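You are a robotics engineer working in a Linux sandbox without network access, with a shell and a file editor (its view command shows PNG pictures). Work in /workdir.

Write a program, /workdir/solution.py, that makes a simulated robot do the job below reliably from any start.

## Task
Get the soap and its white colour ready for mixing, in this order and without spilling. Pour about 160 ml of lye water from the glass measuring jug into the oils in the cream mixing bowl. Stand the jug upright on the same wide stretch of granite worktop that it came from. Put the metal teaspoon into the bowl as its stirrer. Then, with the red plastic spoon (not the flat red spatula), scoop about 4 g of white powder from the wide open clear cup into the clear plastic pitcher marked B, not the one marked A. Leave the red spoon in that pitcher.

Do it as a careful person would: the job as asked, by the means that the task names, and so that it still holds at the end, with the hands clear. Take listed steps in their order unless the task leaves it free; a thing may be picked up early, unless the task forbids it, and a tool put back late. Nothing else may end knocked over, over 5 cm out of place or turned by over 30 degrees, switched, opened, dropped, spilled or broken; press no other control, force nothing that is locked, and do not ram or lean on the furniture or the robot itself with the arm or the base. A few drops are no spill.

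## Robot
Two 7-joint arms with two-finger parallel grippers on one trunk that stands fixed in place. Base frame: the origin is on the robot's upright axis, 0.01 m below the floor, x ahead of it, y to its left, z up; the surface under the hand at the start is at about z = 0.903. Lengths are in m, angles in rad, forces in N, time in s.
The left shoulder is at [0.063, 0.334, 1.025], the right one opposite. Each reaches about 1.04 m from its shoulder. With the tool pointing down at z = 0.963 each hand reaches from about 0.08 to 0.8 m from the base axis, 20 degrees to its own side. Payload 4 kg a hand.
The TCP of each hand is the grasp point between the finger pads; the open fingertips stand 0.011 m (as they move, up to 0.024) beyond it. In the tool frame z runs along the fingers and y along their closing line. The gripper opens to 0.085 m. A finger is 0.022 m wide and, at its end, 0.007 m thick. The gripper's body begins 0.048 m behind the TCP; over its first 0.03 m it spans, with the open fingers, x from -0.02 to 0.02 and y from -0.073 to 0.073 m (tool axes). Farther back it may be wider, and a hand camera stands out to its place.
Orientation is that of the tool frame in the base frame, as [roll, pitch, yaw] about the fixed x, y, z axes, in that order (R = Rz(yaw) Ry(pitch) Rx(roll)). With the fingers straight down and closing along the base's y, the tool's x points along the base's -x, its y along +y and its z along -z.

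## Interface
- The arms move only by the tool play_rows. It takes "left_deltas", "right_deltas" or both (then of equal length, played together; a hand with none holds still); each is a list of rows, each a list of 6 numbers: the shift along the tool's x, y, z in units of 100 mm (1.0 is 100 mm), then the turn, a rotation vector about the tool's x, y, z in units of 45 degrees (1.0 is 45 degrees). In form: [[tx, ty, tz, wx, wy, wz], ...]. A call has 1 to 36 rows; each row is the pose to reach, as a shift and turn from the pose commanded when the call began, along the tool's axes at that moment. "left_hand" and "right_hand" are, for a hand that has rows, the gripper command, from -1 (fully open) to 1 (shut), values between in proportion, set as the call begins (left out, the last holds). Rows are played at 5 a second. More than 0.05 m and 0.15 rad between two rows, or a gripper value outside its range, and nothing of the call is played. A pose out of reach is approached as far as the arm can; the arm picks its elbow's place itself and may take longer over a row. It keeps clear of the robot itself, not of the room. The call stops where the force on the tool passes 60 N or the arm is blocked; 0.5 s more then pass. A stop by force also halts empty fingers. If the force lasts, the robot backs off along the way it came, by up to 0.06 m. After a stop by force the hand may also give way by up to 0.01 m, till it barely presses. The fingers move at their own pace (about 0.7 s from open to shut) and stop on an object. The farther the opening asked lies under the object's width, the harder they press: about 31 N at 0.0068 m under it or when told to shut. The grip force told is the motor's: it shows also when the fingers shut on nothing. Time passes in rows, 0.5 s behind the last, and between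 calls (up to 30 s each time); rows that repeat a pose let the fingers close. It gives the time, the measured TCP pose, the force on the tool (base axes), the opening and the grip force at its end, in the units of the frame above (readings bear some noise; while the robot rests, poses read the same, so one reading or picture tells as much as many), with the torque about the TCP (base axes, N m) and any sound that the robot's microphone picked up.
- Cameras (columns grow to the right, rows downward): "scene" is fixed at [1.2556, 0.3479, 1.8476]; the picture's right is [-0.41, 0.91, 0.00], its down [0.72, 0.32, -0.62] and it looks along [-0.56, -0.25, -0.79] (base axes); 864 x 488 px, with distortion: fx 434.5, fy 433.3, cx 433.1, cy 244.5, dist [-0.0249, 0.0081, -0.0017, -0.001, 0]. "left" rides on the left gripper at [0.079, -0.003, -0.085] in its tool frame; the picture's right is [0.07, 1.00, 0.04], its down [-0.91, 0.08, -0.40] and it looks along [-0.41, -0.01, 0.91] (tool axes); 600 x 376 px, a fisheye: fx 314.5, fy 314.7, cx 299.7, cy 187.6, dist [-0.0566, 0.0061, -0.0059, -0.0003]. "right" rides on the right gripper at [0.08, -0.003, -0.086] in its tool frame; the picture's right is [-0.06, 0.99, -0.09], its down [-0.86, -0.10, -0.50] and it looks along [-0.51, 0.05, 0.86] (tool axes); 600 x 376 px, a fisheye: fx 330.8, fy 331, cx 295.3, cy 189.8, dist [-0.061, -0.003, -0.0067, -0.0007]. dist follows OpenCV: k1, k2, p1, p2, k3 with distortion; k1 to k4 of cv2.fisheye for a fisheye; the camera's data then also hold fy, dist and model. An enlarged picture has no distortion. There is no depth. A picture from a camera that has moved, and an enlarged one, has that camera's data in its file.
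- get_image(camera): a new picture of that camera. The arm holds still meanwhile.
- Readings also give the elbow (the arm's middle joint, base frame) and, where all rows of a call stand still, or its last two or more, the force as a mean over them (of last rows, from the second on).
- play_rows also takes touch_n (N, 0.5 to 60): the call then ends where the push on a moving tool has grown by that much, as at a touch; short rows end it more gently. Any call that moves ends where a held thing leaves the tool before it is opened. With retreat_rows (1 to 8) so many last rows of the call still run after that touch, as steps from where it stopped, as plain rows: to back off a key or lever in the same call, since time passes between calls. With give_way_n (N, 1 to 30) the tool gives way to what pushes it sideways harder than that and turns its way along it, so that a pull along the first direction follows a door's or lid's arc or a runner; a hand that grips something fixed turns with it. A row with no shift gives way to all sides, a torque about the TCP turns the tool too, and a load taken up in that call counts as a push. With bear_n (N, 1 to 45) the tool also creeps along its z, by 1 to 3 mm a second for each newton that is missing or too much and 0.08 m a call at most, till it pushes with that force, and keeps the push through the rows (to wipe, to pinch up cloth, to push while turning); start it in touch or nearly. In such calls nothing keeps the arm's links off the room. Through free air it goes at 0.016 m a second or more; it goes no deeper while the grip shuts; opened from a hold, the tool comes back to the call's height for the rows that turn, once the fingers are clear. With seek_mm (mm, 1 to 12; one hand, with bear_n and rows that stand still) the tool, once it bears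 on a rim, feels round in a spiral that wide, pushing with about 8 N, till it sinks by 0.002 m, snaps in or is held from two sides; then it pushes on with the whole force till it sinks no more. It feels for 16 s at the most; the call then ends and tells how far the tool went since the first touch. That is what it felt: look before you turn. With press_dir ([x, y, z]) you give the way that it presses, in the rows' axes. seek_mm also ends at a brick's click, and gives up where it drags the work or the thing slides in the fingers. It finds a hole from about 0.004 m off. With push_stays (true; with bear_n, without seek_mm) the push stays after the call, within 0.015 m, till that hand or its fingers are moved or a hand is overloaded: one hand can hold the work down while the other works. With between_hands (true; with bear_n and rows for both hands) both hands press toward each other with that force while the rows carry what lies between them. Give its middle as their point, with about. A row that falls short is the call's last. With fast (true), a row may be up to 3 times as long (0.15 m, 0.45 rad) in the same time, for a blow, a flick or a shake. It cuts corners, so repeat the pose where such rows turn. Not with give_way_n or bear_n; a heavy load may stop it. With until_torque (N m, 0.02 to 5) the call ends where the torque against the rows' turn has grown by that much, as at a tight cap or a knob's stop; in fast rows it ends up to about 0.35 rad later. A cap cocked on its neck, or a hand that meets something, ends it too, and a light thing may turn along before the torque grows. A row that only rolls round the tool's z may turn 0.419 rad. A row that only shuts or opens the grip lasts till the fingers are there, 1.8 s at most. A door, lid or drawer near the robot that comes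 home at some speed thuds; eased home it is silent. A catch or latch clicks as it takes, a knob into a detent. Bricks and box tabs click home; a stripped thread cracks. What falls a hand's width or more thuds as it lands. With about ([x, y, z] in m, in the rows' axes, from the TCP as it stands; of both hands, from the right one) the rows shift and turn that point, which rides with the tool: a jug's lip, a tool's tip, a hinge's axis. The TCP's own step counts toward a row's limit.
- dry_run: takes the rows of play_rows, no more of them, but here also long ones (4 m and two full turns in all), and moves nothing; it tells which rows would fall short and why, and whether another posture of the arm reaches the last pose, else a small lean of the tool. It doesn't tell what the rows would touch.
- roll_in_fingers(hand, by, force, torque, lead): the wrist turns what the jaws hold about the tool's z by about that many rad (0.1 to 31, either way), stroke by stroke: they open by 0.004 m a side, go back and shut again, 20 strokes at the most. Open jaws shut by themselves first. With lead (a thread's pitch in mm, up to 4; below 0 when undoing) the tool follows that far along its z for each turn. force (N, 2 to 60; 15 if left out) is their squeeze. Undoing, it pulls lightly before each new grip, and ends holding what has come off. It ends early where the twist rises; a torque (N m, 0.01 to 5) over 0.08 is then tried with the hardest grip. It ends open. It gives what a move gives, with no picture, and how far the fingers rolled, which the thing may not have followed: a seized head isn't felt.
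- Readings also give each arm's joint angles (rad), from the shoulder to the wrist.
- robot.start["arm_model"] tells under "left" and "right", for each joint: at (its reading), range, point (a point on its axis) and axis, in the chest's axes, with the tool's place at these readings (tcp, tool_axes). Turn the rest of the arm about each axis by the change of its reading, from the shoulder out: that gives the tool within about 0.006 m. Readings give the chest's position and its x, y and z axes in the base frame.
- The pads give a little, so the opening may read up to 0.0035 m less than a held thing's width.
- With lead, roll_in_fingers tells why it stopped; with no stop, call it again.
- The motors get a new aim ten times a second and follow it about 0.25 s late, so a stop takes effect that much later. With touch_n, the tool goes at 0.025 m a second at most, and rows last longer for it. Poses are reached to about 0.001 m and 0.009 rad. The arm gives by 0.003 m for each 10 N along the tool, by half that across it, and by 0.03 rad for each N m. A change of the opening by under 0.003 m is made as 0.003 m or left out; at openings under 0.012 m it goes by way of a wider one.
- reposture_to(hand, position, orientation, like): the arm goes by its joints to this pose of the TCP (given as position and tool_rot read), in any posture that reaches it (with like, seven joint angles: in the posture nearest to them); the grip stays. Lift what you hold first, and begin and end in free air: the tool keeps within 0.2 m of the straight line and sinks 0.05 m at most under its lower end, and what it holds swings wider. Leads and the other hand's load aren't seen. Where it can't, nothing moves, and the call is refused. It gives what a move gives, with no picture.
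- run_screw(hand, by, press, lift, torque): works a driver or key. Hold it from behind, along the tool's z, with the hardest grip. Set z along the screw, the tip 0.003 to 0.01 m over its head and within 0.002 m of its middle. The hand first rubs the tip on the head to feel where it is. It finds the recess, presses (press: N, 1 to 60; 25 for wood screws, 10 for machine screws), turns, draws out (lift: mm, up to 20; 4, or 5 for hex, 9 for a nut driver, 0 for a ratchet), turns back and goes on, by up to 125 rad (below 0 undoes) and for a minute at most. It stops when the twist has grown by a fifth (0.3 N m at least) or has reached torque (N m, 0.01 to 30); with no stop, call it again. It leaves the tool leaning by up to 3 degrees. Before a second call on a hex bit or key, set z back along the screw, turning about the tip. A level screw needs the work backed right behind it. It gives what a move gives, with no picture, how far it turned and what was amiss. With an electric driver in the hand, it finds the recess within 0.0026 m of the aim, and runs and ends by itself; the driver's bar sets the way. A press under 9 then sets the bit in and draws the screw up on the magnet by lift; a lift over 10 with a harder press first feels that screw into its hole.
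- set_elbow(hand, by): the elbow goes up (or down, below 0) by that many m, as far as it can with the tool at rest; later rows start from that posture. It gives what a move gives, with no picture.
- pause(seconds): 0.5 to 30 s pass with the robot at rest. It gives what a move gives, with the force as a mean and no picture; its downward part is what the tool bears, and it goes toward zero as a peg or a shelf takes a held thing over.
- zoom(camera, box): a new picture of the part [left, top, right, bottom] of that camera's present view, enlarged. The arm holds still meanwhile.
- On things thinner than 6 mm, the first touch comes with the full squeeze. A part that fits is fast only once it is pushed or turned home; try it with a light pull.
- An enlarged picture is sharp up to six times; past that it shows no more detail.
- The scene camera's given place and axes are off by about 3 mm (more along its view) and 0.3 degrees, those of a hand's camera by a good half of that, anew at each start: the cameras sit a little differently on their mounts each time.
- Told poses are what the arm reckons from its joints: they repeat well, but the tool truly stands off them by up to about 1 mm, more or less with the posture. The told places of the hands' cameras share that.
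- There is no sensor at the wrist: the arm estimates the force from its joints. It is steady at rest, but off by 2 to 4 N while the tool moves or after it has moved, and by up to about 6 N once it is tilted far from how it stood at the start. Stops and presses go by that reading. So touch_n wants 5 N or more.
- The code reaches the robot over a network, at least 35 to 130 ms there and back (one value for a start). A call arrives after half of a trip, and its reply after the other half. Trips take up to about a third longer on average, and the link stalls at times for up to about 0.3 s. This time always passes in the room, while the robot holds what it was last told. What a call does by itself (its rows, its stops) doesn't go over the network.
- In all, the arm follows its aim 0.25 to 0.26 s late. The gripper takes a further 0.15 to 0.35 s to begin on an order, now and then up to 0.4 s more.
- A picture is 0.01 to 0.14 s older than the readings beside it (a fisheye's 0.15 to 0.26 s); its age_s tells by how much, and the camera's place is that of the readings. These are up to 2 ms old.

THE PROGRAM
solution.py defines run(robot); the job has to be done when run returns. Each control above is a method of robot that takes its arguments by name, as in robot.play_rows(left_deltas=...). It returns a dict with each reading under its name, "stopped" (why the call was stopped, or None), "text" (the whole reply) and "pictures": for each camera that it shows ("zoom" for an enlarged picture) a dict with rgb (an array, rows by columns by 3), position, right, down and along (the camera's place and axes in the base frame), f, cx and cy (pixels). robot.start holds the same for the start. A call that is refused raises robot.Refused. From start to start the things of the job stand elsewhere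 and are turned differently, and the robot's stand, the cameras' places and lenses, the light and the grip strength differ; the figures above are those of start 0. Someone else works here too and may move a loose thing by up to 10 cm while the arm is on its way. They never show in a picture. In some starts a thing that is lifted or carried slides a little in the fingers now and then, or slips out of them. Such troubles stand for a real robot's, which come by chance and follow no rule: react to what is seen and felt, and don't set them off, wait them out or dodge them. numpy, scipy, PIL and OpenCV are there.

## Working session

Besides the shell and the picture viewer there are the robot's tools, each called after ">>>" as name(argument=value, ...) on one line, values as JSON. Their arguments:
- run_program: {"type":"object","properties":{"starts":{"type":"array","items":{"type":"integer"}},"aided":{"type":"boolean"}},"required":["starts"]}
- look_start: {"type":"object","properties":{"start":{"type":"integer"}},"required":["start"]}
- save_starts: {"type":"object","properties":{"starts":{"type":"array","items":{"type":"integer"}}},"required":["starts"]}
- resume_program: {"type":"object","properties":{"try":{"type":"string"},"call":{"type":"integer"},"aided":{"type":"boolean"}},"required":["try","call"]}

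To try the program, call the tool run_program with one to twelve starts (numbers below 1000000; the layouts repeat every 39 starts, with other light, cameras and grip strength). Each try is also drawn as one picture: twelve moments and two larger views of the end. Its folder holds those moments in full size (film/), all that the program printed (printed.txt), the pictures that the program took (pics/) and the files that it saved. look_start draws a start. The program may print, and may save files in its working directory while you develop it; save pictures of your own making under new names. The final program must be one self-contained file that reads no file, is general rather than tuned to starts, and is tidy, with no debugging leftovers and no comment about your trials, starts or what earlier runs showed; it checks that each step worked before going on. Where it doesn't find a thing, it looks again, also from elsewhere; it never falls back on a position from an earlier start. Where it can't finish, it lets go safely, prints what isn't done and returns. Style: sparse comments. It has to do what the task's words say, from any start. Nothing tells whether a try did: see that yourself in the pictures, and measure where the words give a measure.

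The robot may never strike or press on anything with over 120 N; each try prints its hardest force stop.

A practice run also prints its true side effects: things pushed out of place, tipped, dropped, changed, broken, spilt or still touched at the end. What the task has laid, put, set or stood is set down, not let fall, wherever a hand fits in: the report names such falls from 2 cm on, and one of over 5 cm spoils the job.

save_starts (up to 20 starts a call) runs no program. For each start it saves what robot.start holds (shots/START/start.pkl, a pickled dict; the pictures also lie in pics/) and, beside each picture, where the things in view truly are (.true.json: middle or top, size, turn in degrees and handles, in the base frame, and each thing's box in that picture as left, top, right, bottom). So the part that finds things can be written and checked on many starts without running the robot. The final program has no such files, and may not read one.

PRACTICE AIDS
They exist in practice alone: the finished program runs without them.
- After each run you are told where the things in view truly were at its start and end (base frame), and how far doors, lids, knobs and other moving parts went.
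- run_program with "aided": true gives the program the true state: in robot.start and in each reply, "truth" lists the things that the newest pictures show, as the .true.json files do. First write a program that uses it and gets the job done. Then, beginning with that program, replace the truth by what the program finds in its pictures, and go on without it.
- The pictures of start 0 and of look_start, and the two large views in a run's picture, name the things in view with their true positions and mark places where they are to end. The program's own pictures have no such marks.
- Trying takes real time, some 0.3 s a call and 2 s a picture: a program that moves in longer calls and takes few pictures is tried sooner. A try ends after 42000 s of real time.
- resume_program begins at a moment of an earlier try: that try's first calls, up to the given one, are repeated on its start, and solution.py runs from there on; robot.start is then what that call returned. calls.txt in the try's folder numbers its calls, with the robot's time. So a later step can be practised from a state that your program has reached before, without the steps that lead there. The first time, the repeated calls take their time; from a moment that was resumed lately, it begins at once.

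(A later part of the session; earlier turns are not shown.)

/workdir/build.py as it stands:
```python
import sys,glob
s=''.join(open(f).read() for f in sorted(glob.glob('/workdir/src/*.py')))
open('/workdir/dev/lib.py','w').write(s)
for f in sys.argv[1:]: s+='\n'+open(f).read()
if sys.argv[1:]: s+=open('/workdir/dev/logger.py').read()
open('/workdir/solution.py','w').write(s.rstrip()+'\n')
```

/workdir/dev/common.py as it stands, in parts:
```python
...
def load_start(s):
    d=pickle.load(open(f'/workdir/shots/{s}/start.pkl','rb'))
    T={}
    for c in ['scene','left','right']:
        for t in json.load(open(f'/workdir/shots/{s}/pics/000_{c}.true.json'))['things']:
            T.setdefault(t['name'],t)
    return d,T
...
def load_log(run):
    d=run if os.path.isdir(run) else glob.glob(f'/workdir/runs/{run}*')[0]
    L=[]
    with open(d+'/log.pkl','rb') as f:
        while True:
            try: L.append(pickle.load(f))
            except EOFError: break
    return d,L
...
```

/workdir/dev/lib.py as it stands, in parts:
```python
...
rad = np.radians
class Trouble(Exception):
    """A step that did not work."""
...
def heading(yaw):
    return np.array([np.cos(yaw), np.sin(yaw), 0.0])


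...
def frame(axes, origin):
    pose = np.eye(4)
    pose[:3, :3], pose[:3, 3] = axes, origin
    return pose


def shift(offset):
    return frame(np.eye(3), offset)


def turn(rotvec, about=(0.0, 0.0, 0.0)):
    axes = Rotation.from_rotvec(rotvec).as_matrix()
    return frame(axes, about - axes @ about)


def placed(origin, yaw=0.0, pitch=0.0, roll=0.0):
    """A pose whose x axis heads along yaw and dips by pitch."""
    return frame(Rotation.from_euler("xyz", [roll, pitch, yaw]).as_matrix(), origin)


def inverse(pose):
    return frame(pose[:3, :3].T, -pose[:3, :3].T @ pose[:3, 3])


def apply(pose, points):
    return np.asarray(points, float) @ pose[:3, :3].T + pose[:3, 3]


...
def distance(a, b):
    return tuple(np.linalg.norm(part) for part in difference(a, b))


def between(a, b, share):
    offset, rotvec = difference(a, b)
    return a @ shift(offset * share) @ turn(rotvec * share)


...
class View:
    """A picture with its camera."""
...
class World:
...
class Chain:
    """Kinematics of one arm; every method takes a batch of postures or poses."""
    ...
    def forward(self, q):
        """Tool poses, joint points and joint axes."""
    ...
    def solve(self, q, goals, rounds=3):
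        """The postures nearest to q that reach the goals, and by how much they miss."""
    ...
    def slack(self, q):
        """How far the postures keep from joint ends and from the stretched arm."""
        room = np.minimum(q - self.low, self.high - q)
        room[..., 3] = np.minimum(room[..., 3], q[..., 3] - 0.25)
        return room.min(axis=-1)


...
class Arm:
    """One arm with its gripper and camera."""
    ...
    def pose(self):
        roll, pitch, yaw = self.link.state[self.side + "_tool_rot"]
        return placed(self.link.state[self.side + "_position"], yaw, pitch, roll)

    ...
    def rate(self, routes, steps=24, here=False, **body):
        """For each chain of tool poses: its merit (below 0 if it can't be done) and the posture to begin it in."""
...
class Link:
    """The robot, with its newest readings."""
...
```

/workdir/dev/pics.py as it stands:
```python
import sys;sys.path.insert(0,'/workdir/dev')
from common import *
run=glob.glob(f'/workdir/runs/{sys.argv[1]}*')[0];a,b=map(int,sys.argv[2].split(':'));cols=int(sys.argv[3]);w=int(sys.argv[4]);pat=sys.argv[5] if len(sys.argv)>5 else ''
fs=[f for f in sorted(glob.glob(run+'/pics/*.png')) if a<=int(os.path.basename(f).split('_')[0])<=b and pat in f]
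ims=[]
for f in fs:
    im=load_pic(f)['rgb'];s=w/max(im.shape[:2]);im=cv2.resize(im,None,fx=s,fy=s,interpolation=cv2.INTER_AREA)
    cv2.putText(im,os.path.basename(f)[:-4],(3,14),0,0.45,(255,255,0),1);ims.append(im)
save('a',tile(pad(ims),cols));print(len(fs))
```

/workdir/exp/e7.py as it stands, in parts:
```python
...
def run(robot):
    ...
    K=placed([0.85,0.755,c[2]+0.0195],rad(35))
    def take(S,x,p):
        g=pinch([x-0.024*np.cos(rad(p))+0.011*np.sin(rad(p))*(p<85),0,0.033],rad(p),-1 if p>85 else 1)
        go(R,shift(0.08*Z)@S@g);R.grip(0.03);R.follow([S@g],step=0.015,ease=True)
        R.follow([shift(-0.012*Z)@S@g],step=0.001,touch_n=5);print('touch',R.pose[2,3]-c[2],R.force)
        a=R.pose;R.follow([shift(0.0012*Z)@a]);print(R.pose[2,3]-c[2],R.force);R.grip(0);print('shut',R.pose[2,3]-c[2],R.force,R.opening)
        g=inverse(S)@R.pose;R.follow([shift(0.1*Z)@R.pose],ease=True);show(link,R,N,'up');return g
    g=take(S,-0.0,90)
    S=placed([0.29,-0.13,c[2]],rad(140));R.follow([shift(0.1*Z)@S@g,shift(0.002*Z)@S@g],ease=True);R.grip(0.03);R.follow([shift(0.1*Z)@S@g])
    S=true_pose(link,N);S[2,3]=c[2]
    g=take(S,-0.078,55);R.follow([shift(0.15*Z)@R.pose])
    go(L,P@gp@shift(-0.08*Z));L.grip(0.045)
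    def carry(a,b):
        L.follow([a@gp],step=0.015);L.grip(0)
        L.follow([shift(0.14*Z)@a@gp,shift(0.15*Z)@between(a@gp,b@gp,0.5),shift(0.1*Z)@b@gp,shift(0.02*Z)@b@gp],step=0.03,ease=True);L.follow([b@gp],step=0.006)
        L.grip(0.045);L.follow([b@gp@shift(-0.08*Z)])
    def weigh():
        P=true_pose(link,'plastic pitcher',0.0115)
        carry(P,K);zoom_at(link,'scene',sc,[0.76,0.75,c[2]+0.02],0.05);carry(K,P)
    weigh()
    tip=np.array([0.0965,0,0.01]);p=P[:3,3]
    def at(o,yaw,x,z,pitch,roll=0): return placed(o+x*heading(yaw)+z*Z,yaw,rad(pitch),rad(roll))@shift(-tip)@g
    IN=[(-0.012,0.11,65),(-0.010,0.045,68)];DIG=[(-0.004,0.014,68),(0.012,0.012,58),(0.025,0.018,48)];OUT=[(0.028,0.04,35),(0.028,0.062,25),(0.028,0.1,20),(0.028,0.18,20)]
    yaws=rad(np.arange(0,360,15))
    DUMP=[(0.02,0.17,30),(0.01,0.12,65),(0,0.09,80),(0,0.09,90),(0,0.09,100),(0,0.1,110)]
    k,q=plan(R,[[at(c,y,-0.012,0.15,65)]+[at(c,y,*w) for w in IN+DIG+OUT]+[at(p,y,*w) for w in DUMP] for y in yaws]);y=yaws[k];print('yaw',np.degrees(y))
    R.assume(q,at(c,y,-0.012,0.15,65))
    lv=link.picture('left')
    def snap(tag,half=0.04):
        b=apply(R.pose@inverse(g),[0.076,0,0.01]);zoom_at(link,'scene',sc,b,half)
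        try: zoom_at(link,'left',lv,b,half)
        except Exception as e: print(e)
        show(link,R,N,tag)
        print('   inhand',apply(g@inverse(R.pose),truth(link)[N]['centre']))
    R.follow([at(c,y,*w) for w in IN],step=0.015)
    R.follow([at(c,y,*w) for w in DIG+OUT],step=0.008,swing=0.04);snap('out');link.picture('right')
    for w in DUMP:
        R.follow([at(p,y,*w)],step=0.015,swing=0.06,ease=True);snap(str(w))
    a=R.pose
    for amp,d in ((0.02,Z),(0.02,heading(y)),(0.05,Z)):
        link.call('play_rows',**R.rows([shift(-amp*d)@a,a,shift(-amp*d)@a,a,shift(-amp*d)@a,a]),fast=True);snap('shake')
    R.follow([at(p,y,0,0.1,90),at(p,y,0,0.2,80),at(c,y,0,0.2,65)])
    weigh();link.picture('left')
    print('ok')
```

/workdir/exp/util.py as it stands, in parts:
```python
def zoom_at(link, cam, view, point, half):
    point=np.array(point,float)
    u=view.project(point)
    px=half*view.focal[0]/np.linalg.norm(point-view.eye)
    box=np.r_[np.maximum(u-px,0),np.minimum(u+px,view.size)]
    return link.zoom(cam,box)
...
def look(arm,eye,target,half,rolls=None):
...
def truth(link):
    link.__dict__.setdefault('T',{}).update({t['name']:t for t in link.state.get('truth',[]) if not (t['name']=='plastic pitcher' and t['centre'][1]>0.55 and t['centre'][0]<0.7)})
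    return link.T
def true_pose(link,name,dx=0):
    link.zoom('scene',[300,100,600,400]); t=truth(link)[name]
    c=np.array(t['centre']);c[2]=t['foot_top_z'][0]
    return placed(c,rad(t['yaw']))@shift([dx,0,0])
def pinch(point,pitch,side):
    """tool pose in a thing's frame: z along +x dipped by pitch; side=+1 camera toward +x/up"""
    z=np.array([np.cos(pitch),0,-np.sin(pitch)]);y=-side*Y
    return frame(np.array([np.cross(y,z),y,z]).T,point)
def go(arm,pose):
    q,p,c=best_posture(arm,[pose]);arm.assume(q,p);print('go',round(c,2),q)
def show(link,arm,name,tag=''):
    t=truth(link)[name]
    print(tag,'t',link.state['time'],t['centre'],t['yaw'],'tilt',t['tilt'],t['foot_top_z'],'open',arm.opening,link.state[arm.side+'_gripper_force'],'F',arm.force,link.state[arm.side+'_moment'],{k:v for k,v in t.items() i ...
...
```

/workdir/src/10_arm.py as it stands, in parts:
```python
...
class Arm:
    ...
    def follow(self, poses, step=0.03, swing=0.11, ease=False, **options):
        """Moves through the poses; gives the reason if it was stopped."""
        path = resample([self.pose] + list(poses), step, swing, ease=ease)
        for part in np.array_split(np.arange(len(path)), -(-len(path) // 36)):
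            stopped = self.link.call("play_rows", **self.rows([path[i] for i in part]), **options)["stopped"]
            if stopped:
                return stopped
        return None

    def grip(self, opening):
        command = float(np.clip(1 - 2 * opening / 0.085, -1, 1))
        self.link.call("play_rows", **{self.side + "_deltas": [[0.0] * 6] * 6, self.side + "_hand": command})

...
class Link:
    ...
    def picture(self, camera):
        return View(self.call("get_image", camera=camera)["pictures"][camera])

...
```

View /workdir/v/a.png

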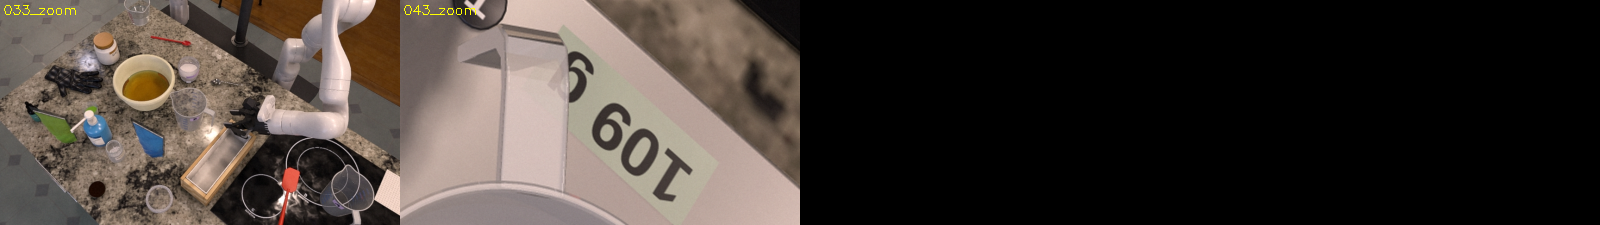

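```bash
cd /workdir && python3 -c "
import sys;sys.path.insert(0,'dev')
from common import *
d,L=load_log('018')
for n,name,kw,r in L[9:24]:
    t=[(t['centre'],t['yaw'],t['tilt']) for t in r.get('truth',[]) if t['name']=='plastic spoon']
    print(n,name,r.get('right_position'),r.get('right_tool_rot'),r.get('right_opening'),t, 'leant' in r['text'])
print(L[18][3]['text'][:700])
"
```

```text
9 play_rows [0.2373, -0.2173, 0.9113] [-3.14, 0.0, -3.002] 0.008 [([0.237, -0.218, 0.889], 8.0, 2)] False
10 play_rows [0.2368, -0.2188, 1.0116] [-3.14, 0.0, -3.0] 0.008 [([0.235, -0.219, 0.99], 8.0, 2)] False
11 play_rows [0.2822, -0.1411, 1.0112] [-3.136, 0.007, -0.995] 0.008 [([0.285, -0.146, 0.989], 123.0, 2)] False
12 play_rows [0.2818, -0.1412, 1.0111] [-3.136, 0.005, -0.996] 0.0304 [([0.284, -0.149, 0.89], 120.0, 2)] False
13 play_rows [0.281, -0.1404, 1.011] [-3.136, 0.005, -0.996] 0.0304 [([0.284, -0.149, 0.89], 120.0, 2)] False
14 zoom None None None [([0.284, -0.149, 0.89], 120.0, 2)] False
15 reposture_to [0.3255, -0.2208, 1.0001] [3.141, -0.609, 2.096] 0.0304 [([0.284, -0.149, 0.89], 120.0, 2)] False
16 play_rows [0.3254, -0.2207, 1.0002] [3.141, -0.609, 2.096] 0.0304 [([0.284, -0.149, 0.89], 120.0, 2)] False
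17 play_rows [0.325, -0.2191, 0.9201] [-3.129, -0.602, 2.089] 0.0304 [([0.284, -0.149, 0.89], 120.0, 2)] False
18 play_rows [0.3252, -0.2193, 0.9167] [-3.135, -0.609, 2.091] 0.0299 [([0.284, -0.149, 0.89], 120.0, 2)] False
19 play_rows [0.3248, -0.2196, 0.918] [-3.138, -0.611, 2.093] 0.0299 [([0.284, -0.149, 0.89], 120.0, 2)] False
20 play_rows [0.3254, -0.2206, 0.919] [3.135, -0.615, 2.098] 0.0 [([0.284, -0.149, 0.89], 120.0, 2)] False
21 play_rows [0.3255, -0.221, 1.0192] [3.135, -0.613, 2.1] 0.0 [([0.284, -0.149, 0.89], 120.0, 2)] False
22 play_rows [0.3258, -0.2212, 1.1691] [3.135, -0.613, 2.1] 0.0 [([0.284, -0.149, 0.89], 120.0, 2)] False
23 reposture_to [0.3258, -0.2212, 1.1689] [3.135, -0.614, 2.098] 0.0 [([0.284, -0.149, 0.89], 120.0, 2)] False
time: 39.5
left_position: [0.3504, 0.1375, 1.2168]
left_tool_rot: [-3.141, 0.001, -3.141]
left_ft_force: [-2.0, -1.7, 1.2]
left_moment: [0.25, -0.24, -0.01]
left_opening: 0.0851
left_gripper_force: 0.1
left_joint angles: [0.571, 0.106, -0.012, 1.196, 0.002, 1.838, 2.559]
left_elbow: [0.1011, 0.3101, 1.443]
right_position: [0.3252, -0.2193, 0.9167]
right_tool_rot: [-3.135, -0.609, 2.091]
right_ft_force: [0.3, 3.1, 0.1]
right_moment: [-0.16, -0.14, -0.01]
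right_opening: 0.0299
right_gripper_force: 0.0
right_joint angles: [-0.127, 0.387, -0.009, 2.072, -0.522, 1.14, 2.545]
right_elbow: [0.2172, -0.3561, 1.4139]
right joints allow a turn about the tool's z of: [6.283, -2.618]
chest position: [-0
```

```bash
cd /workdir && python3 -c "
import sys;sys.path.insert(0,'dev')
from common import *
d,L=load_log('018')
print(L[11][3]['text'][:1500]); print(len(L[11][2]['right_deltas']),L[11][2]['right_deltas'][-1]); print(L[10][3]['right_joint angles'],L[10][3]['time'],L[0][3]['left_position']); print(L[0][3]['arm_model']['right']['range']);print([k for k in L[11][3]])
"
```

```text
time: 22.0
left_position: [0.3503, 0.1375, 1.2168]
left_tool_rot: [-3.141, 0.001, -3.141]
left_ft_force: [-1.2, 0.6, 0.7]
left_moment: [-0.08, -0.17, 0.05]
left_opening: 0.0851
left_gripper_force: 0.0
left_joint angles: [0.572, 0.106, -0.012, 1.196, 0.002, 1.838, 2.559]
left_elbow: [0.1011, 0.3101, 1.443]
right_position: [0.2822, -0.1411, 1.0112]
right_tool_rot: [-3.136, 0.007, -0.995]
right_ft_force: [-1.0, 0.5, 0.5]
right_moment: [-0.18, -0.4, -0.07]
right_opening: 0.008
right_gripper_force: 74.4
right_joint angles: [3.051, -1.232, 0.789, 1.995, 0.866, 2.053, 3.06]
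right_elbow: [0.4541, -0.3579, 1.169]
right hand out of reach, approached as far as the arm can: row 21 (row 21: joint 1, 6, 7 at its end (1 is at the shoulder); short by 0.004 m and 0.07 rad)
right joints allow a turn about the tool's z of: [6.283, 0.0]
chest position: [-0.0001, 0.0001, 1.0246]
chest axes: [[1.0, 0.0001, 0.0], [-0.0001, 1.0, 0.0], [0.0, 0.0, 1.0]]
28 [-0.6445069416975507, 0.8041895273856681, 0.9817204502928112, -1.9054255279255904e-19, -0.004667726231012746, -2.9307831372076087]
[0.571, -0.199, 0.01, 2.149, 0.003, 1.192, 2.719] 16.8 [0.3504, 0.1374, 1.2168]
[[-3.05433, 3.05433], [-2.19911, 2.19911], [-3.05433, 3.05433], [0.03491, 2.53073], [-3.05433, 3.05433], [-2.04204, 2.04204], [-3.05433, 3.05433]]
['stopped', 'text', 'time', 'left_position', 'left_tool_rot', 'left_ft_force', 'left_moment', 'left_opening', 'left_gripper_force', 'left_joint angles', 'left_elbow', 'right_position', 'right_tool_rot', 'right_ft_force', 'right_moment', 'right_opening', 'right_gripper_force', 'right_joint angles', 'right_elbow', 'right hand out of reach, approached as far as the arm can', "right joints allow a turn about the tool's z of", 'chest position', 'chest axes', 'truth', 'pictures']
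```

```bash
cd /workdir
python3 - <<'EOF'
s=open('src/10_arm.py').read()
s=s.replace("""            if stopped:
                return stopped
        return None
""","""            if stopped:
                return stopped
            if np.any(np.array(distance(self.pose, path[part[-1]])) > [0.012, 0.08]):
                raise Trouble(f"the {self.side} arm fell short")
        return None
""")
open('src/10_arm.py','w').write(s)
s=open('exp/e7.py').read()
s=s.replace("-1 if p>85 else 1","1").replace("placed([0.29,-0.13,c[2]],rad(140))","placed([0.28,-0.115,c[2]],rad(150))")
s=s.replace("""    tip=np.array([0.0965,0,0.01]);p=P[:3,3]
""","""    P=true_pose(link,'plastic pitcher',0.0115);H=placed([0.47,-0.06,c[2]+0.14],rad(-90))
    tip=np.array([0.0965,0,0.01]);p=H[:3,3]
""").replace("(0.028,0.18,20)]","(0.028,0.31,20)]").replace("""    lv=link.picture('left')
""","""    lv=link.picture('left')
""").replace("""    for w in DUMP:
""","""    R.follow([at(p,y,*DUMP[0])],step=0.015,ease=True)
    L.follow([P@gp],step=0.015);L.grip(0);L.follow([shift(0.14*Z)@P@gp,H@gp],ease=True);lv=link.picture('left')
    for w in DUMP:
""").replace("""at(p,y,0,0.2,80),at(c,y,0,0.2,65)])
    weigh();link.picture('left')""","""at(p,y,0,0.17,80)])
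    L.follow([shift(0.14*Z)@P@gp]);carry(P,K);zoom_at(link,'scene',sc,[0.76,0.75,c[2]+0.02],0.05);link.picture('left')""")
s=s.replace("show(link,R,N,'up');return g","show(link,R,N,'up');assert R.opening>0.004;return g")
open('exp/e7.py','w').write(s)
EOF
python3 build.py exp/util.py exp/e7.py
```

```text
(no output)
```

>>> run_program(starts=[26], aided=true)

```text
start 26: the program ran to its end; ended at 112 s after 43 calls; force stops 0; side effects: spoon is still touched; picture: runs/019_start26/film.png
truly, at the start (base frame, m): glass measuring jug middle [0.287, -0.375, 0.939], turned 73.0 degrees; mixing bowl middle [0.553, -0.001, 0.947], turned -176.0 degrees; teaspoon middle [0.282, 0.191, 0.894], turned -49.0 degrees; plastic spoon middle [0.237, -0.218, 0.889], turned 8.0 degrees; clear powder cup middle [0.364, 0.047, 0.925], turned 16.0 degrees; plastic pitcher middle [0.513, 0.214, 0.955], turned -73.0 degrees; tub lid middle [0.54, -0.271, 0.993], turned -122.0 degrees; shea butter tub middle [0.54, -0.271, 0.942], turned -122.0 degrees; blue mica pouch middle [0.7, 0.2, 0.987], turned -75.0 degrees
truly, at the end (base frame, m): glass measuring jug middle [0.287, -0.375, 0.939], turned 73.0 degrees; mixing bowl middle [0.553, -0.001, 0.947], turned -176.0 degrees; granite worktop top [0.587, -0.028, 0.887], turned -176.0 degrees; teaspoon middle [0.282, 0.191, 0.894], turned -49.0 degrees; plastic spoon middle [0.397, 0.104, 0.983], turned -120.0 degrees; clear powder cup middle [0.364, 0.049, 0.925], turned 15.0 degrees; plastic pitcher middle [0.512, 0.224, 0.955], turned -78.0 degrees; wooden soap mould middle [0.574, 0.404, 0.931], turned -175.0 degrees; blue mica pouch middle [0.7, 0.2, 0.987], turned -75.0 degrees;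 silicone spatula middle [0.524, 0.654, 0.897], turned -156.0 degrees; clear cup lid middle [0.8, 0.344, 0.893], turned 144.0 degrees; menthol jar middle [0.802, 0.121, 0.928], turned -162.0 degrees; washing-up liquid pump middle [0.81, 0.023, 1.055], slid to -0.0 (shut 0.0, open 0.013); washing-up liquid bottle middle [0.799, 0.022, 0.956], turned 95.0 degrees; plastic pitcher middle [0.403, 0.771, 0.96], turned -141.0 degrees; small mica pot middle [0.762, -0.09, 0.908], turned -125.0 degrees
truly, parts that move: hob power key slides from 0 (shut) to 1 (open) mm: -0 at the start, -0 to -0 on the way, -0 at the end; washing-up liquid pump slides from 0 (shut) to 13 (open) mm: -0 at the start, -0 to -0 on the way, -0 at the end; kitchen scale tare button slides from 0 (shut) to 2 (open) mm: -0 at the start, -0 to -0 on the way, -0 at the end; front right zone key slides from 0 (shut) to 1 (open) mm: -0 at the start, -0 to -0 on the way, -0 at the end; back right zone key slides from 0 (shut) to 1 (open) mm: -0 at the start, -0 to -0 on the way, -0 at the end; front left zone key slides from 0 (shut) to 1 (open) mm: -0 at the start, -0 to -0 on the way, -0 at the end; back left zone key slides from 0 (shut) to 1 (open) mm: -0 at the start, -0 to -0 on the way, -0 at the end; hob minus key slides from 0 (shut) to 1 (open) mm: -0 at the start, -0 to -0 on the way, -0 at the end
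real 122 s | <run_path>.Trouble: the right arm fell short
```

```bash
cd /workdir && cut -c1-180 runs/019_start26/out.txt | head -24; python3 -c "
import sys;sys.path.insert(0,'dev')
from common import *
d,L=load_log('019')
for n,name,kw,r in L[-3:]:
    print(n,name,{k:v for k,v in r.items() if k.startswith('right')})
"
```

```text
go 0.5 [ 0.5769 -0.1855  0.016   2.1781  0.0032  1.149  -0.4228]
   [stopped] 7 play_rows stopped in row 13 (right hand): the force on the tool changed by as much as was asked; the commanded pose now lies on the row's line, as far along as 
touch 0.023399999999999976 [-0.7  0.2  1.5]
0.024499999999999966 [-1.1  0.1  0.6]
shut 0.024499999999999966 [-1.1  0.   1.7] 0.008
up t 22.9 [0.238, -0.218, 0.99] 8.0 tilt 2 [0.982, 0.998] open 0.008 74.6 F [ 1.1  1.6 -1. ] [-0.29, 0.07, -0.09] 
go 0.27 [ 0.1831  0.4389  0.0039  1.6368 -0.3815  1.5579  2.5408]
   [stopped] 18 play_rows stopped in row 12 (right hand): the force on the tool changed by as much as was asked; the commanded pose now lies on the row's line, as far along as 
touch 0.02529999999999999 [ 0.  -0.4  1.5]
0.026499999999999968 [ 0.2 -0.1  0.5]
shut 0.026499999999999968 [-0.9  0.7  1.6] 0.0103
up t 48.0 [0.281, -0.117, 0.99] 150.0 tilt 1 [0.983, 0.998] open 0.0103 74.3 F [-0.9  0.7  0.1] [-0.1, -0.14, -0.26] 
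go 0.37 [-0.682   0.4379  0.0041  1.7718 -0.8666  1.4789  2.3002]
plan 16 0.0 -100.35 [ 0.8585  0.2193  0.0015  1.2266 -0.1039  1.1822 -2.9395] [ 1.3576 -0.5926  0.9052  1.9989 -0.6419  0.5349 -1.9742]
yaw 239.99999999999997
Traceback (most recent call last):
  File "solution.py", line 552, in run
    try: _run(_R)
         ~~~~^^^^
  File "solution.py", line 509, in run
    R.follow([at(c,y,*w) for w in DIG+OUT],step=0.008,swing=0.04);snap('out');link.picture('right')
    ~~~~~~~~^^^^^^^^^^^^^^^^^^^^^^^^^^^^^^^^^^^^^^^^^^^^^^^^^^^^^
  File "solution.py", line 276, in follow
    raise Trouble(f"the {self.side} arm fell short")
41 get_image {}
42 play_rows {'right_position': [0.3947, 0.101, 1.1057], 'right_tool_rot': [3.14, 0.572, -2.098], 'right_ft_force': [0.3, 0.8, -2.0], 'right_moment': [0.09, -0.11, 0.0], 'right_opening': 0.0103, 'right_gripper_force': 74.6, 'right_joint angles': [0.841, 0.178, -0.007, 1.628, -0.152, 0.778, -2.868], 'right_elbow': [0.1141, -0.278, 1.4388], "right joints allow a turn about the tool's z of": [0.175, -6.283]}
43 play_rows {'right_position': [0.4264, 0.156, 1.0393], 'right_tool_rot': [3.14, -0.157, -2.092], 'right_ft_force': [1.7, 0.0, -0.1], 'right_moment': [-0.01, 0.16, -0.06], 'right_opening': 0.0103, 'right_gripper_force': 74.4, 'right_joint angles': [0.939, 1.019, 0.073, 0.227, -0.045, 2.051, -3.007], 'right_elbow': [0.2758, -0.044, 1.245], 'right hand out of reach, approached as far as the arm can': 'row 24 (row 24: joint 6 at its end (1 is at the shoulder); short by 0.008 m and 0.035 rad)', "right joints allow a turn about the tool's z of": [0.0, -6.109]}
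```

```bash
cd /workdir && cat > exp/e8.py <<'EOF'
LIMIT=2500
def run(robot):
    link=Link(robot);L,R=Arm(link,'left'),Arm(link,'right');T=truth(link)
    N='plastic spoon'
    sc=View(robot.start['pictures']['scene'])
    C=true_pose(link,'clear powder cup');c=C[:3,3];P=true_pose(link,'plastic pitcher',0.0115)
    S=true_pose(link,N);S[2,3]=c[2]
    gp=pinch([-0.098,0,0.108],rad(35),1)
    K=placed([0.85,0.755,c[2]+0.0195],rad(35))
    g0=pinch([0,0,0.0242],rad(90),-1)
    go(R,shift(0.08*Z)@S@g0);R.grip(0.03);R.follow([S@g0],step=0.01,ease=True);R.grip(0)
    H=placed([0.36,-0.16,c[2]+0.2],rad(-90),rad(15))
    R.follow([shift(0.2*Z)@S@g0,H@g0],ease=True);assert R.opening>0.004
    g=pinch([-0.088,0,0.002],rad(-2.5),1)@turn(Z*rad(90))
    tip=np.array([0.0965,0,0.01])
    def at(o,yaw,x,z,pitch,roll=0): return placed(o+x*heading(yaw)+z*Z,yaw,rad(pitch),rad(roll))@shift(-tip)@g
    def inhand(tag): print(tag,'inhand',apply(g@inverse(L.pose),truth(link)[N]['centre']),L.opening,L.joints)
    def receive():
        go(L,H@g@shift(-0.06*Z));L.grip(0.03);L.follow([H@g],step=0.015,ease=True);L.grip(0);R.grip(0.03);R.follow([H@g0@shift(-0.05*Z)]);inhand('got')
        L.follow([H@g@shift(-0.2*Z)])
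    def give():
        L.follow([H@g@shift(-0.2*Z)]);go(R,H@g0@shift(-0.05*Z));L.follow([H@g]);R.follow([H@g0],step=0.015);R.grip(0);L.grip(0.045);L.follow([H@g@shift(-0.1*Z)])
    def carry(a,b):
        L.follow([a@gp],step=0.015);L.grip(0)
        L.follow([shift(0.14*Z)@a@gp,shift(0.15*Z)@between(a@gp,b@gp,0.5),shift(0.1*Z)@b@gp,shift(0.02*Z)@b@gp],step=0.03,ease=True);L.follow([b@gp],step=0.006)
        L.grip(0.045);L.follow([b@gp@shift(-0.08*Z)])
    def weigh():
        go(L,shift(0.1*Z)@P@gp@shift(-0.08*Z));L.follow([P@gp@shift(-0.08*Z)])
        carry(true_pose(link,'plastic pitcher',0.0115),K);zoom_at(link,'scene',sc,[0.76,0.75,c[2]+0.02],0.05);carry(K,P);L.follow([shift(0.1*Z)@L.pose])
    def snap(half=0.04):
        b=apply(L.pose@inverse(g),[0.076,0,0.01]);zoom_at(link,'left',link.picture('left'),b,half)
        try: zoom_at(link,'right',rv,b,half)
        except Exception as e: print(e)
    y=rad(-70);yp=rad(-15);p=P[:3,3]
    IN=[(-0.012,0.11,65),(-0.010,0.045,68)];OUT=[(0.028,0.04,35),(0.028,0.062,25),(0.028,0.1,20),(0.028,0.18,20)]
    for DIG in ([(-0.004,0.014,68),(0.012,0.012,58),(0.025,0.018,48)],):
        receive()
        rv=look(R,[0.55,-0.15,c[2]+0.33],[0.44,0.13,c[2]+0.12],0.1,rolls=[0,np.pi])
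        L.follow([at(c,y,0,0.2,30)]+[at(c,y,*w) for w in IN],step=0.02)
        L.follow([at(c,y,*w) for w in DIG+OUT],step=0.008,swing=0.04);snap();inhand('out')
        L.follow([at(p,yp,0.02,0.18,20),at(p,yp,0.03,0.08,50)],step=0.02,ease=True)
        for r in (0,60,90,120,150,180):
            L.follow([at(p,yp,0.03,0.08,50,-r)]);snap();inhand(r)
        L.follow([at(p,yp,0.03,0.08,50,-90),at(p,yp,0.03,0.08,50),at(p,yp,0.02,0.18,20)]);snap()
        give();weigh()
    print('ok')
EOF
python3 build.py exp/util.py exp/e8.py
cat > dev/fake.py <<'EOF'
# kinematic stand-in for the robot: catches crashes and unreachable rows offline
import sys;sys.path.insert(0,'/workdir/dev')
from common import *
import lib
from lib import *
class Fake:
    class Refused(Exception): pass
    def __init__(s,n):
        s.start,s.T=load_start(n);s.start['truth']=list(s.T.values());s.st=dict(s.start);s.n=0
        chest=frame(np.array(s.start["chest axes"]).T,s.start["chest position"])
        s.ch={h:Chain(s.start['arm_model'][h],chest) for h in ('left','right')};s.q={h:np.array(s.start[h+'_joint angles']) for h in s.ch}
    def put(s,h,q):
        s.q[h]=q;P=s.ch[h].forward(q[None])[0][0]
        s.st.update({h+'_position':P[:3,3],h+'_tool_rot':Rotation.from_matrix(P[:3,:3]).as_euler('xyz'),h+'_joint angles':q,'stopped':None});s.n+=1
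    def play_rows(s,**k):
        for h in s.ch:
            if h+'_deltas' in k:
                P=s.ch[h].forward(s.q[h][None])[0][0];q=s.q[h][None];sl=9;er=0
                for r in k[h+'_deltas']:
                    q,e=s.ch[h].solve(q,(P@shift(np.array(r[:3])/10)@turn(np.array(r[3:])*np.pi/4))[None]);sl=min(sl,s.ch[h].slack(q)[0]);er=max(er,e[0])
                if sl<0.05 or er>0.002: print('  !!',s.n,h,'slack',round(sl,2),'err',round(er,3),q[0])
                s.put(h,q[0])
                if h+'_hand' in k: s.st[h+'_opening']=max(0.005,(1-k[h+'_hand'])/2*0.085)
        return dict(s.st)
    def reposture_to(s,hand,like,**k): s.put(hand,np.array(like));return dict(s.st)
    def get_image(s,camera): return dict(s.st)
    def zoom(s,camera,box): return dict(s.st,pictures={'zoom':s.start['pictures'][camera]})
    def pause(s,seconds): return dict(s.st)
if __name__=='__main__':
    import runpy
    runpy.run_path('/workdir/solution.py')['_run'](Fake(int(sys.argv[1])))
EOF
python3 dev/fake.py 26
```

```text
go 0.22 [ 0.5765 -0.1745  0.016   2.201   0.0031  1.1152  2.7192]
go 0.8 [ 0.1518  0.2443  0.0082  2.1999  1.6023 -1.3137  0.8534]
got inhand [ 0.1073 -0.123  -0.1762] 0.005 [ 0.2781  0.302  -0.062   2.177   1.4503 -1.1779  0.8974]
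look 0.38 [-0.0573  0.8078  0.0023  1.2677 -1.2289  1.9238  2.1476] [0. 0. 0. 0. 0. 0. 0.] [0. 0.] 0.0
  !! 14 left slack -0.05 err 0.0 [-0.5221 -0.0348  0.1961  2.4225  2.0496 -1.5824  0.8766]
out inhand [ 0.3243 -0.21   -0.0965] 0.005 [-0.5221 -0.0348  0.1961  2.4225  2.0496 -1.5824  0.8766]
  !! 15 left slack -0.16 err 0.0 [-1.0807 -0.5501 -0.7071  2.1677  2.1697 -0.938  -0.5517]
0 inhand [ 0.0336 -0.479  -0.1864] 0.005 [-1.0807 -0.5501 -0.7071  2.1677  2.1697 -0.938  -0.5517]
60 inhand [ 0.0336 -0.0694 -0.503 ] 0.005 [-1.3317 -0.7233 -0.7438  2.1317  2.0682 -1.1739 -1.5269]
90 inhand [ 0.0336  0.1964 -0.469 ] 0.005 [-1.4423 -0.7868 -0.7436  2.098   2.0384 -1.2985 -2.0259]
120 inhand [ 0.0336  0.4095 -0.3066] 0.005 [-1.5461 -0.8312 -0.7387  2.0653  2.0115 -1.417  -2.5175]
150 inhand [ 0.0336  0.513  -0.0594] 0.005 [-1.6434 -0.8611 -0.7311  2.0421  1.9835 -1.526  -2.9974]
  !! 21 left slack -0.41 err 0.0 [-1.7328 -0.8835 -0.72    2.0342  1.9536 -1.6243 -3.4662]
180 inhand [0.0336 0.479  0.2064] 0.005 [-1.7328 -0.8835 -0.72    2.0342  1.9536 -1.6243 -3.4662]
  !! 22 left slack -0.31 err 0.0 [-0.7429 -0.7254 -0.1513  2.6916  1.5357 -0.8767  0.2709]
  !! 23 left slack -0.16 err 0.0 [-0.3083  0.2022 -0.0099  2.1199  1.935  -1.6318  0.7952]
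go 0.36 [ 0.2376 -0.0144  0.0107  1.5463 -0.2549  1.5502  1.3416]
go 0.42 [-0.6812  0.3256  0.0039  1.5841  2.2738 -1.673  -1.0703]
ok
```

```bash
cd /workdir && cat > /tmp/t.py <<'EOF'
import sys;sys.path.insert(0,'/workdir/dev')
from fake import *
exec(open('/workdir/exp/util.py').read())
rb=Fake(26);link=Link(rb);W=World(0.887-0.26+0.06);L,R=Arm(link,'left',W),Arm(link,'right',W);L.other=R;R.other=L
c=true_pose(link,'clear powder cup')[:3,3];p=true_pose(link,'plastic pitcher',0.0115)[:3,3]
tip=np.array([0.0965,0,0.01])
IN=[(-0.012,0.11,65),(-0.010,0.045,68)];OUT=[(0.028,0.04,35),(0.028,0.062,25),(0.028,0.1,20),(0.028,0.18,20)]
ys=np.arange(-180,180,20)
for A in (L,R):
  for sd in (1,-1):
    g=pinch([-0.088,0,0.002],rad(-2.5),1)@turn(Z*rad(90*sd))
    def at(o,yaw,x,z,pitch,roll=0): return placed(o+x*heading(yaw)+z*Z,yaw,rad(pitch),rad(roll))@shift(-tip)@g
    def f(tag,routes):
        m,q=A.rate(routes,alone=True,opening=0.005);print(A.side,sd,tag,' '.join('%d:%.1f'%(y,v) for y,v in zip(ys,m) if v>0))
    f('scoop',[[at(c,y,*w) for w in IN+OUT] for y in rad(ys)])
    f('both',[[at(c,y,*w) for w in IN+OUT]+[at(p,y,0.02,0.18,20),at(p,y,0.03,0.08,50)] for y in rad(ys)])
    for r in (1,-1): f('dump%d'%r,[[at(p,y,0.02,0.18,20),at(p,y,0.03,0.08,50),at(p,y,0.03,0.08,50,r*90),at(p,y,0.03,0.08,50,r*170)] for y in rad(ys)])
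EOF
python3 /tmp/t.py
```

```text
left 1 scoop -120:0.3 -100:0.6 -80:0.5
left 1 both -80:0.4
left 1 dump1 -100:0.5 -80:0.6 -60:0.5 -40:0.4 40:0.8 60:0.4
left 1 dump-1 -100:0.4 -80:0.6 -60:0.4 20:0.3 40:0.7 60:0.4
left -1 scoop -120:0.7 -100:0.7 -80:0.5
left -1 both -100:0.6 -80:0.5
left -1 dump1 -100:0.5 -80:0.8 -60:0.7 -40:0.4 40:0.7 60:0.3
left -1 dump-1 -100:0.5 -80:0.7 -60:0.5 20:0.3 40:0.8 60:0.4
right 1 scoop 80:0.3 100:0.9 120:0.7 140:0.4
right 1 both 80:0.3 100:0.8
right 1 dump1 0:0.4 20:0.3 40:0.6 100:0.3
right 1 dump-1 0:0.3 40:0.5 60:0.8 80:0.9 100:0.9
right -1 scoop 80:0.3 100:0.7 120:0.6
right -1 both 80:0.3 100:0.7
right -1 dump1 0:0.5 20:0.3 40:0.7 60:0.7 100:0.3
right -1 dump-1 0:0.3 60:0.3 80:0.7 100:0.8
```

```bash
cd /workdir && sed -i 's/@turn(Z\*rad(90))/@turn(Z*rad(-90))/; s/y=rad(-70);yp=rad(-15)/y=rad(-95);yp=rad(-85)/; s/0.08,50,-r)/0.08,50,r)/; s/50,-90)/50,90)/' exp/e8.py && python3 - <<'EOF'
s=open('/workdir/exp/e8.py').read()
s=s.replace("for DIG in ([(-0.004,0.014,68),(0.012,0.012,58),(0.025,0.018,48)],):","for DIG in ([(-0.004,0.022,68),(0.012,0.020,58),(0.025,0.026,48)],[(-0.004,0.010,68),(0.012,0.008,58),(0.025,0.014,48)]):")
open('/workdir/exp/e8.py','w').write(s)
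EOF
python3 build.py exp/util.py exp/e8.py; python3 dev/fake.py 26 | grep -v inhand
```

```text
go 0.22 [ 0.5765 -0.1745  0.016   2.201   0.0031  1.1152  2.7192]
go 0.54 [ 0.152   0.2442  0.008   2.202  -1.54    1.3134  0.8554]
look 0.38 [-0.0573  0.8078  0.0023  1.2677 -1.2289  1.9238  2.1476] [0. 0. 0. 0. 0. 0. 0.] [0. 0.] 0.0
  !! 21 left slack -0.33 err 0.0 [-0.4694  0.3694 -0.2198  1.3996 -0.5653  1.5176  3.3844]
  !! 22 left slack -0.23 err 0.0 [-0.5239  0.638   0.231   1.4316 -1.0816  1.9852  0.7324]
go 0.36 [ 0.2376 -0.0144  0.0107  1.5463 -0.2549  1.5502  1.3416]
go 0.35 [-0.6819  0.3255  0.0041  1.5862 -0.8673  1.6726  2.0733]
go 0.38 [ 0.152   0.2442  0.008   2.202  -1.54    1.3134  0.8554]
look 0.36 [-0.0573  0.8078  0.0023  1.2677 -1.2289  1.9238  2.1476] [0. 0. 0. 0. 0. 0. 0.] [0. 0.] 0.0
  !! 62 left slack -0.33 err 0.0 [-0.4779  0.3705 -0.2326  1.3993 -0.5611  1.5154  3.3808]
  !! 63 left slack -0.22 err 0.0 [-0.5299  0.6375  0.2208  1.4313 -1.0783  1.9809  0.7299]
go 0.36 [ 0.2376 -0.0144  0.0107  1.5463 -0.2549  1.5502  1.3416]
go 0.35 [-0.6819  0.3255  0.0041  1.5862 -0.8673  1.6726  2.0733]
ok
```

```bash
cd /workdir && sed -i 's/0.08,50,r)/0.08,50,-r)/; s/50,90)/50,-90)/; s/0.02,0.18,20/0.02,0.18,30/g' exp/e8.py; python3 build.py exp/util.py exp/e8.py; python3 dev/fake.py 26 | grep '!!'
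```

```text
(no output)
```

>>> run_program(starts=[26], aided=true)

```text
start 26: the program ran to its end; ended at 160 s after 93 calls; force stops 2, the hardest at 79 N; side effects: pitcher tipped; pitcher was pushed out of place; mould was pushed out of place; pitcher is still touched; spoon is still touched; something was spilt; picture: runs/020_start26/film.png
truly, at the start (base frame, m): glass measuring jug middle [0.287, -0.375, 0.939], turned 73.0 degrees; mixing bowl middle [0.553, -0.001, 0.947], turned -176.0 degrees; teaspoon middle [0.282, 0.191, 0.894], turned -49.0 degrees; plastic spoon middle [0.237, -0.218, 0.889], turned 8.0 degrees; clear powder cup middle [0.364, 0.047, 0.925], turned 16.0 degrees; plastic pitcher middle [0.513, 0.214, 0.955], turned -73.0 degrees; tub lid middle [0.54, -0.271, 0.993], turned -122.0 degrees; shea butter tub middle [0.54, -0.271, 0.942], turned -122.0 degrees; blue mica pouch middle [0.7, 0.2, 0.987], turned -75.0 degrees
truly, at the end (base frame, m): glass measuring jug middle [0.287, -0.375, 0.939], turned 73.0 degrees; mixing bowl middle [0.553, -0.001, 0.947], turned -176.0 degrees; teaspoon middle [0.282, 0.191, 0.894], turned -49.0 degrees; plastic spoon middle [0.508, 0.224, 1.057], turned -85.0 degrees; clear powder cup middle [0.364, 0.048, 0.925], turned 16.0 degrees; plastic pitcher middle [0.569, 0.28, 1.022], turned -20.0 degrees; wooden soap mould middle [0.542, 0.285, 0.931], turned 178.0 degrees; tub lid middle [0.54, -0.271, 0.993], turned -122.0 degrees; blue mica pouch middle [0.688, 0.185, 0.987], turned -48.0 degrees; shea butter tub middle [0.54, -0.271, 0.942], turned -122.0 degrees; washing-up liquid pump middle [0.81, 0.023, 1.055], slid to -0.0 (shut 0.0, open 0.013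); small mica pot middle [0.762, -0.09, 0.908], turned -125.0 degrees; washing-up liquid bottle middle [0.799, 0.022, 0.956], turned 95.0 degrees; black glove middle [0.727, -0.271, 0.897], turned -66.0 degrees; clear cup lid middle [0.8, 0.344, 0.893], turned 144.0 degrees; menthol jar middle [0.802, 0.121, 0.928], turned -162.0 degrees
truly, parts that move: washing-up liquid pump slides from 0 (shut) to 13 (open) mm: -0 at the start, -0 to -0 on the way, -0 at the end; hob power key slides from 0 (shut) to 1 (open) mm: -0 at the start, -0 to -0 on the way, -0 at the end; kitchen scale tare button slides from 0 (shut) to 2 (open) mm: -0 at the start, -0 to -0 on the way, -0 at the end; front right zone key slides from 0 (shut) to 1 (open) mm: -0 at the start, -0 to -0 on the way, -0 at the end; back right zone key slides from 0 (shut) to 1 (open) mm: -0 at the start, -0 to -0 on the way, -0 at the end; front left zone key slides from 0 (shut) to 1 (open) mm: -0 at the start, -0 to -0 on the way, -0 at the end; back left zone key slides from 0 (shut) to 1 (open) mm: -0 at the start, -0 to -0 on the way, -0 at the end
real 264 s | <run_path>.Trouble: the left arm fell short
```

```bash
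cd /workdir && cut -c1-170 runs/020_start26/out.txt | head -22; python3 dev/pics.py 020 10:90 5 320 zoom
```

```text
go 0.22 [ 0.5765 -0.1745  0.016   2.201   0.0031  1.1152  2.7192]
go 0.54 [ 0.152   0.2442  0.008   2.202  -1.54    1.3134  0.8554]
got inhand [0.0004 0.0006 0.0045] 0.0039 [ 0.272  0.302 -0.068  2.178 -1.689  1.178  0.899]
look 0.37 [-0.0573  0.8078  0.0023  1.2677 -1.2289  1.9238  2.1476] [-0.0247  0.0042 -0.0493 -0.0057  0.0229 -0.0198 -0.0096] [0.0007 0.0037] 3.5
out inhand [0.0012 0.0003 0.0041] 0.0039 [-0.367  0.337  0.089  1.944 -0.998  1.765  0.86 ]
0 inhand [0.0006 0.0004 0.0043] 0.0039 [-0.229  0.394  0.244  1.452 -0.775  1.632  0.468]
60 inhand [0.0002 0.0008 0.0046] 0.0039 [-0.106  0.344  0.391  1.511 -0.796  1.6   -0.56 ]
90 inhand [0.0003 0.0001 0.0045] 0.0039 [-0.044  0.344  0.461  1.499 -0.796  1.618 -1.098]
120 inhand [0.0004 0.0055 0.0038] 0.0039 [ 0.049  0.344  0.569  1.496 -0.81   1.634 -1.611]
150 inhand [0.0004 0.0064 0.0055] 0.0039 [ 0.105  0.367  0.639  1.459 -0.817  1.676 -2.145]
180 inhand [0.0005 0.0062 0.0041] 0.0039 [ 0.147  0.401  0.71   1.429 -0.84   1.717 -2.656]
go 0.36 [ 0.2376 -0.0144  0.0107  1.5463 -0.2549  1.5502  1.3416]
go 0.35 [-0.6819  0.3255  0.0041  1.5862 -0.8673  1.6726  2.0733]
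   [stopped] 72 play_rows stopped in row 26 (left hand): the force on the tool passed its limit at 79 N (the readings are from after the stop); the commanded pose is now 
   [stopped] 73 play_rows stopped in row 7 (left hand): the force on the tool passed its limit at 65 N (the readings are from after the stop); the commanded pose is now t
go 0.38 [ 0.152   0.2442  0.008   2.202  -1.54    1.3134  0.8554]
got inhand [-0.     -0.0009  0.0045] 0.0039 [ 0.265  0.305 -0.079  2.182 -1.696  1.175  0.909]
look 0.36 [-0.0573  0.8078  0.0023  1.2677 -1.2289  1.9238  2.1476] [-0.0267  0.0042 -0.0533 -0.0037  0.0279 -0.0228 -0.0126] [0.0004 0.0051] 3.5
out inhand [ 0.0003 -0.0007  0.0055] 0.0039 [-0.36   0.342  0.098  1.948 -1.     1.765  0.871]
Traceback (most recent call last):
  File "solution.py", line 543, in run
    try: _run(_R)
19
```

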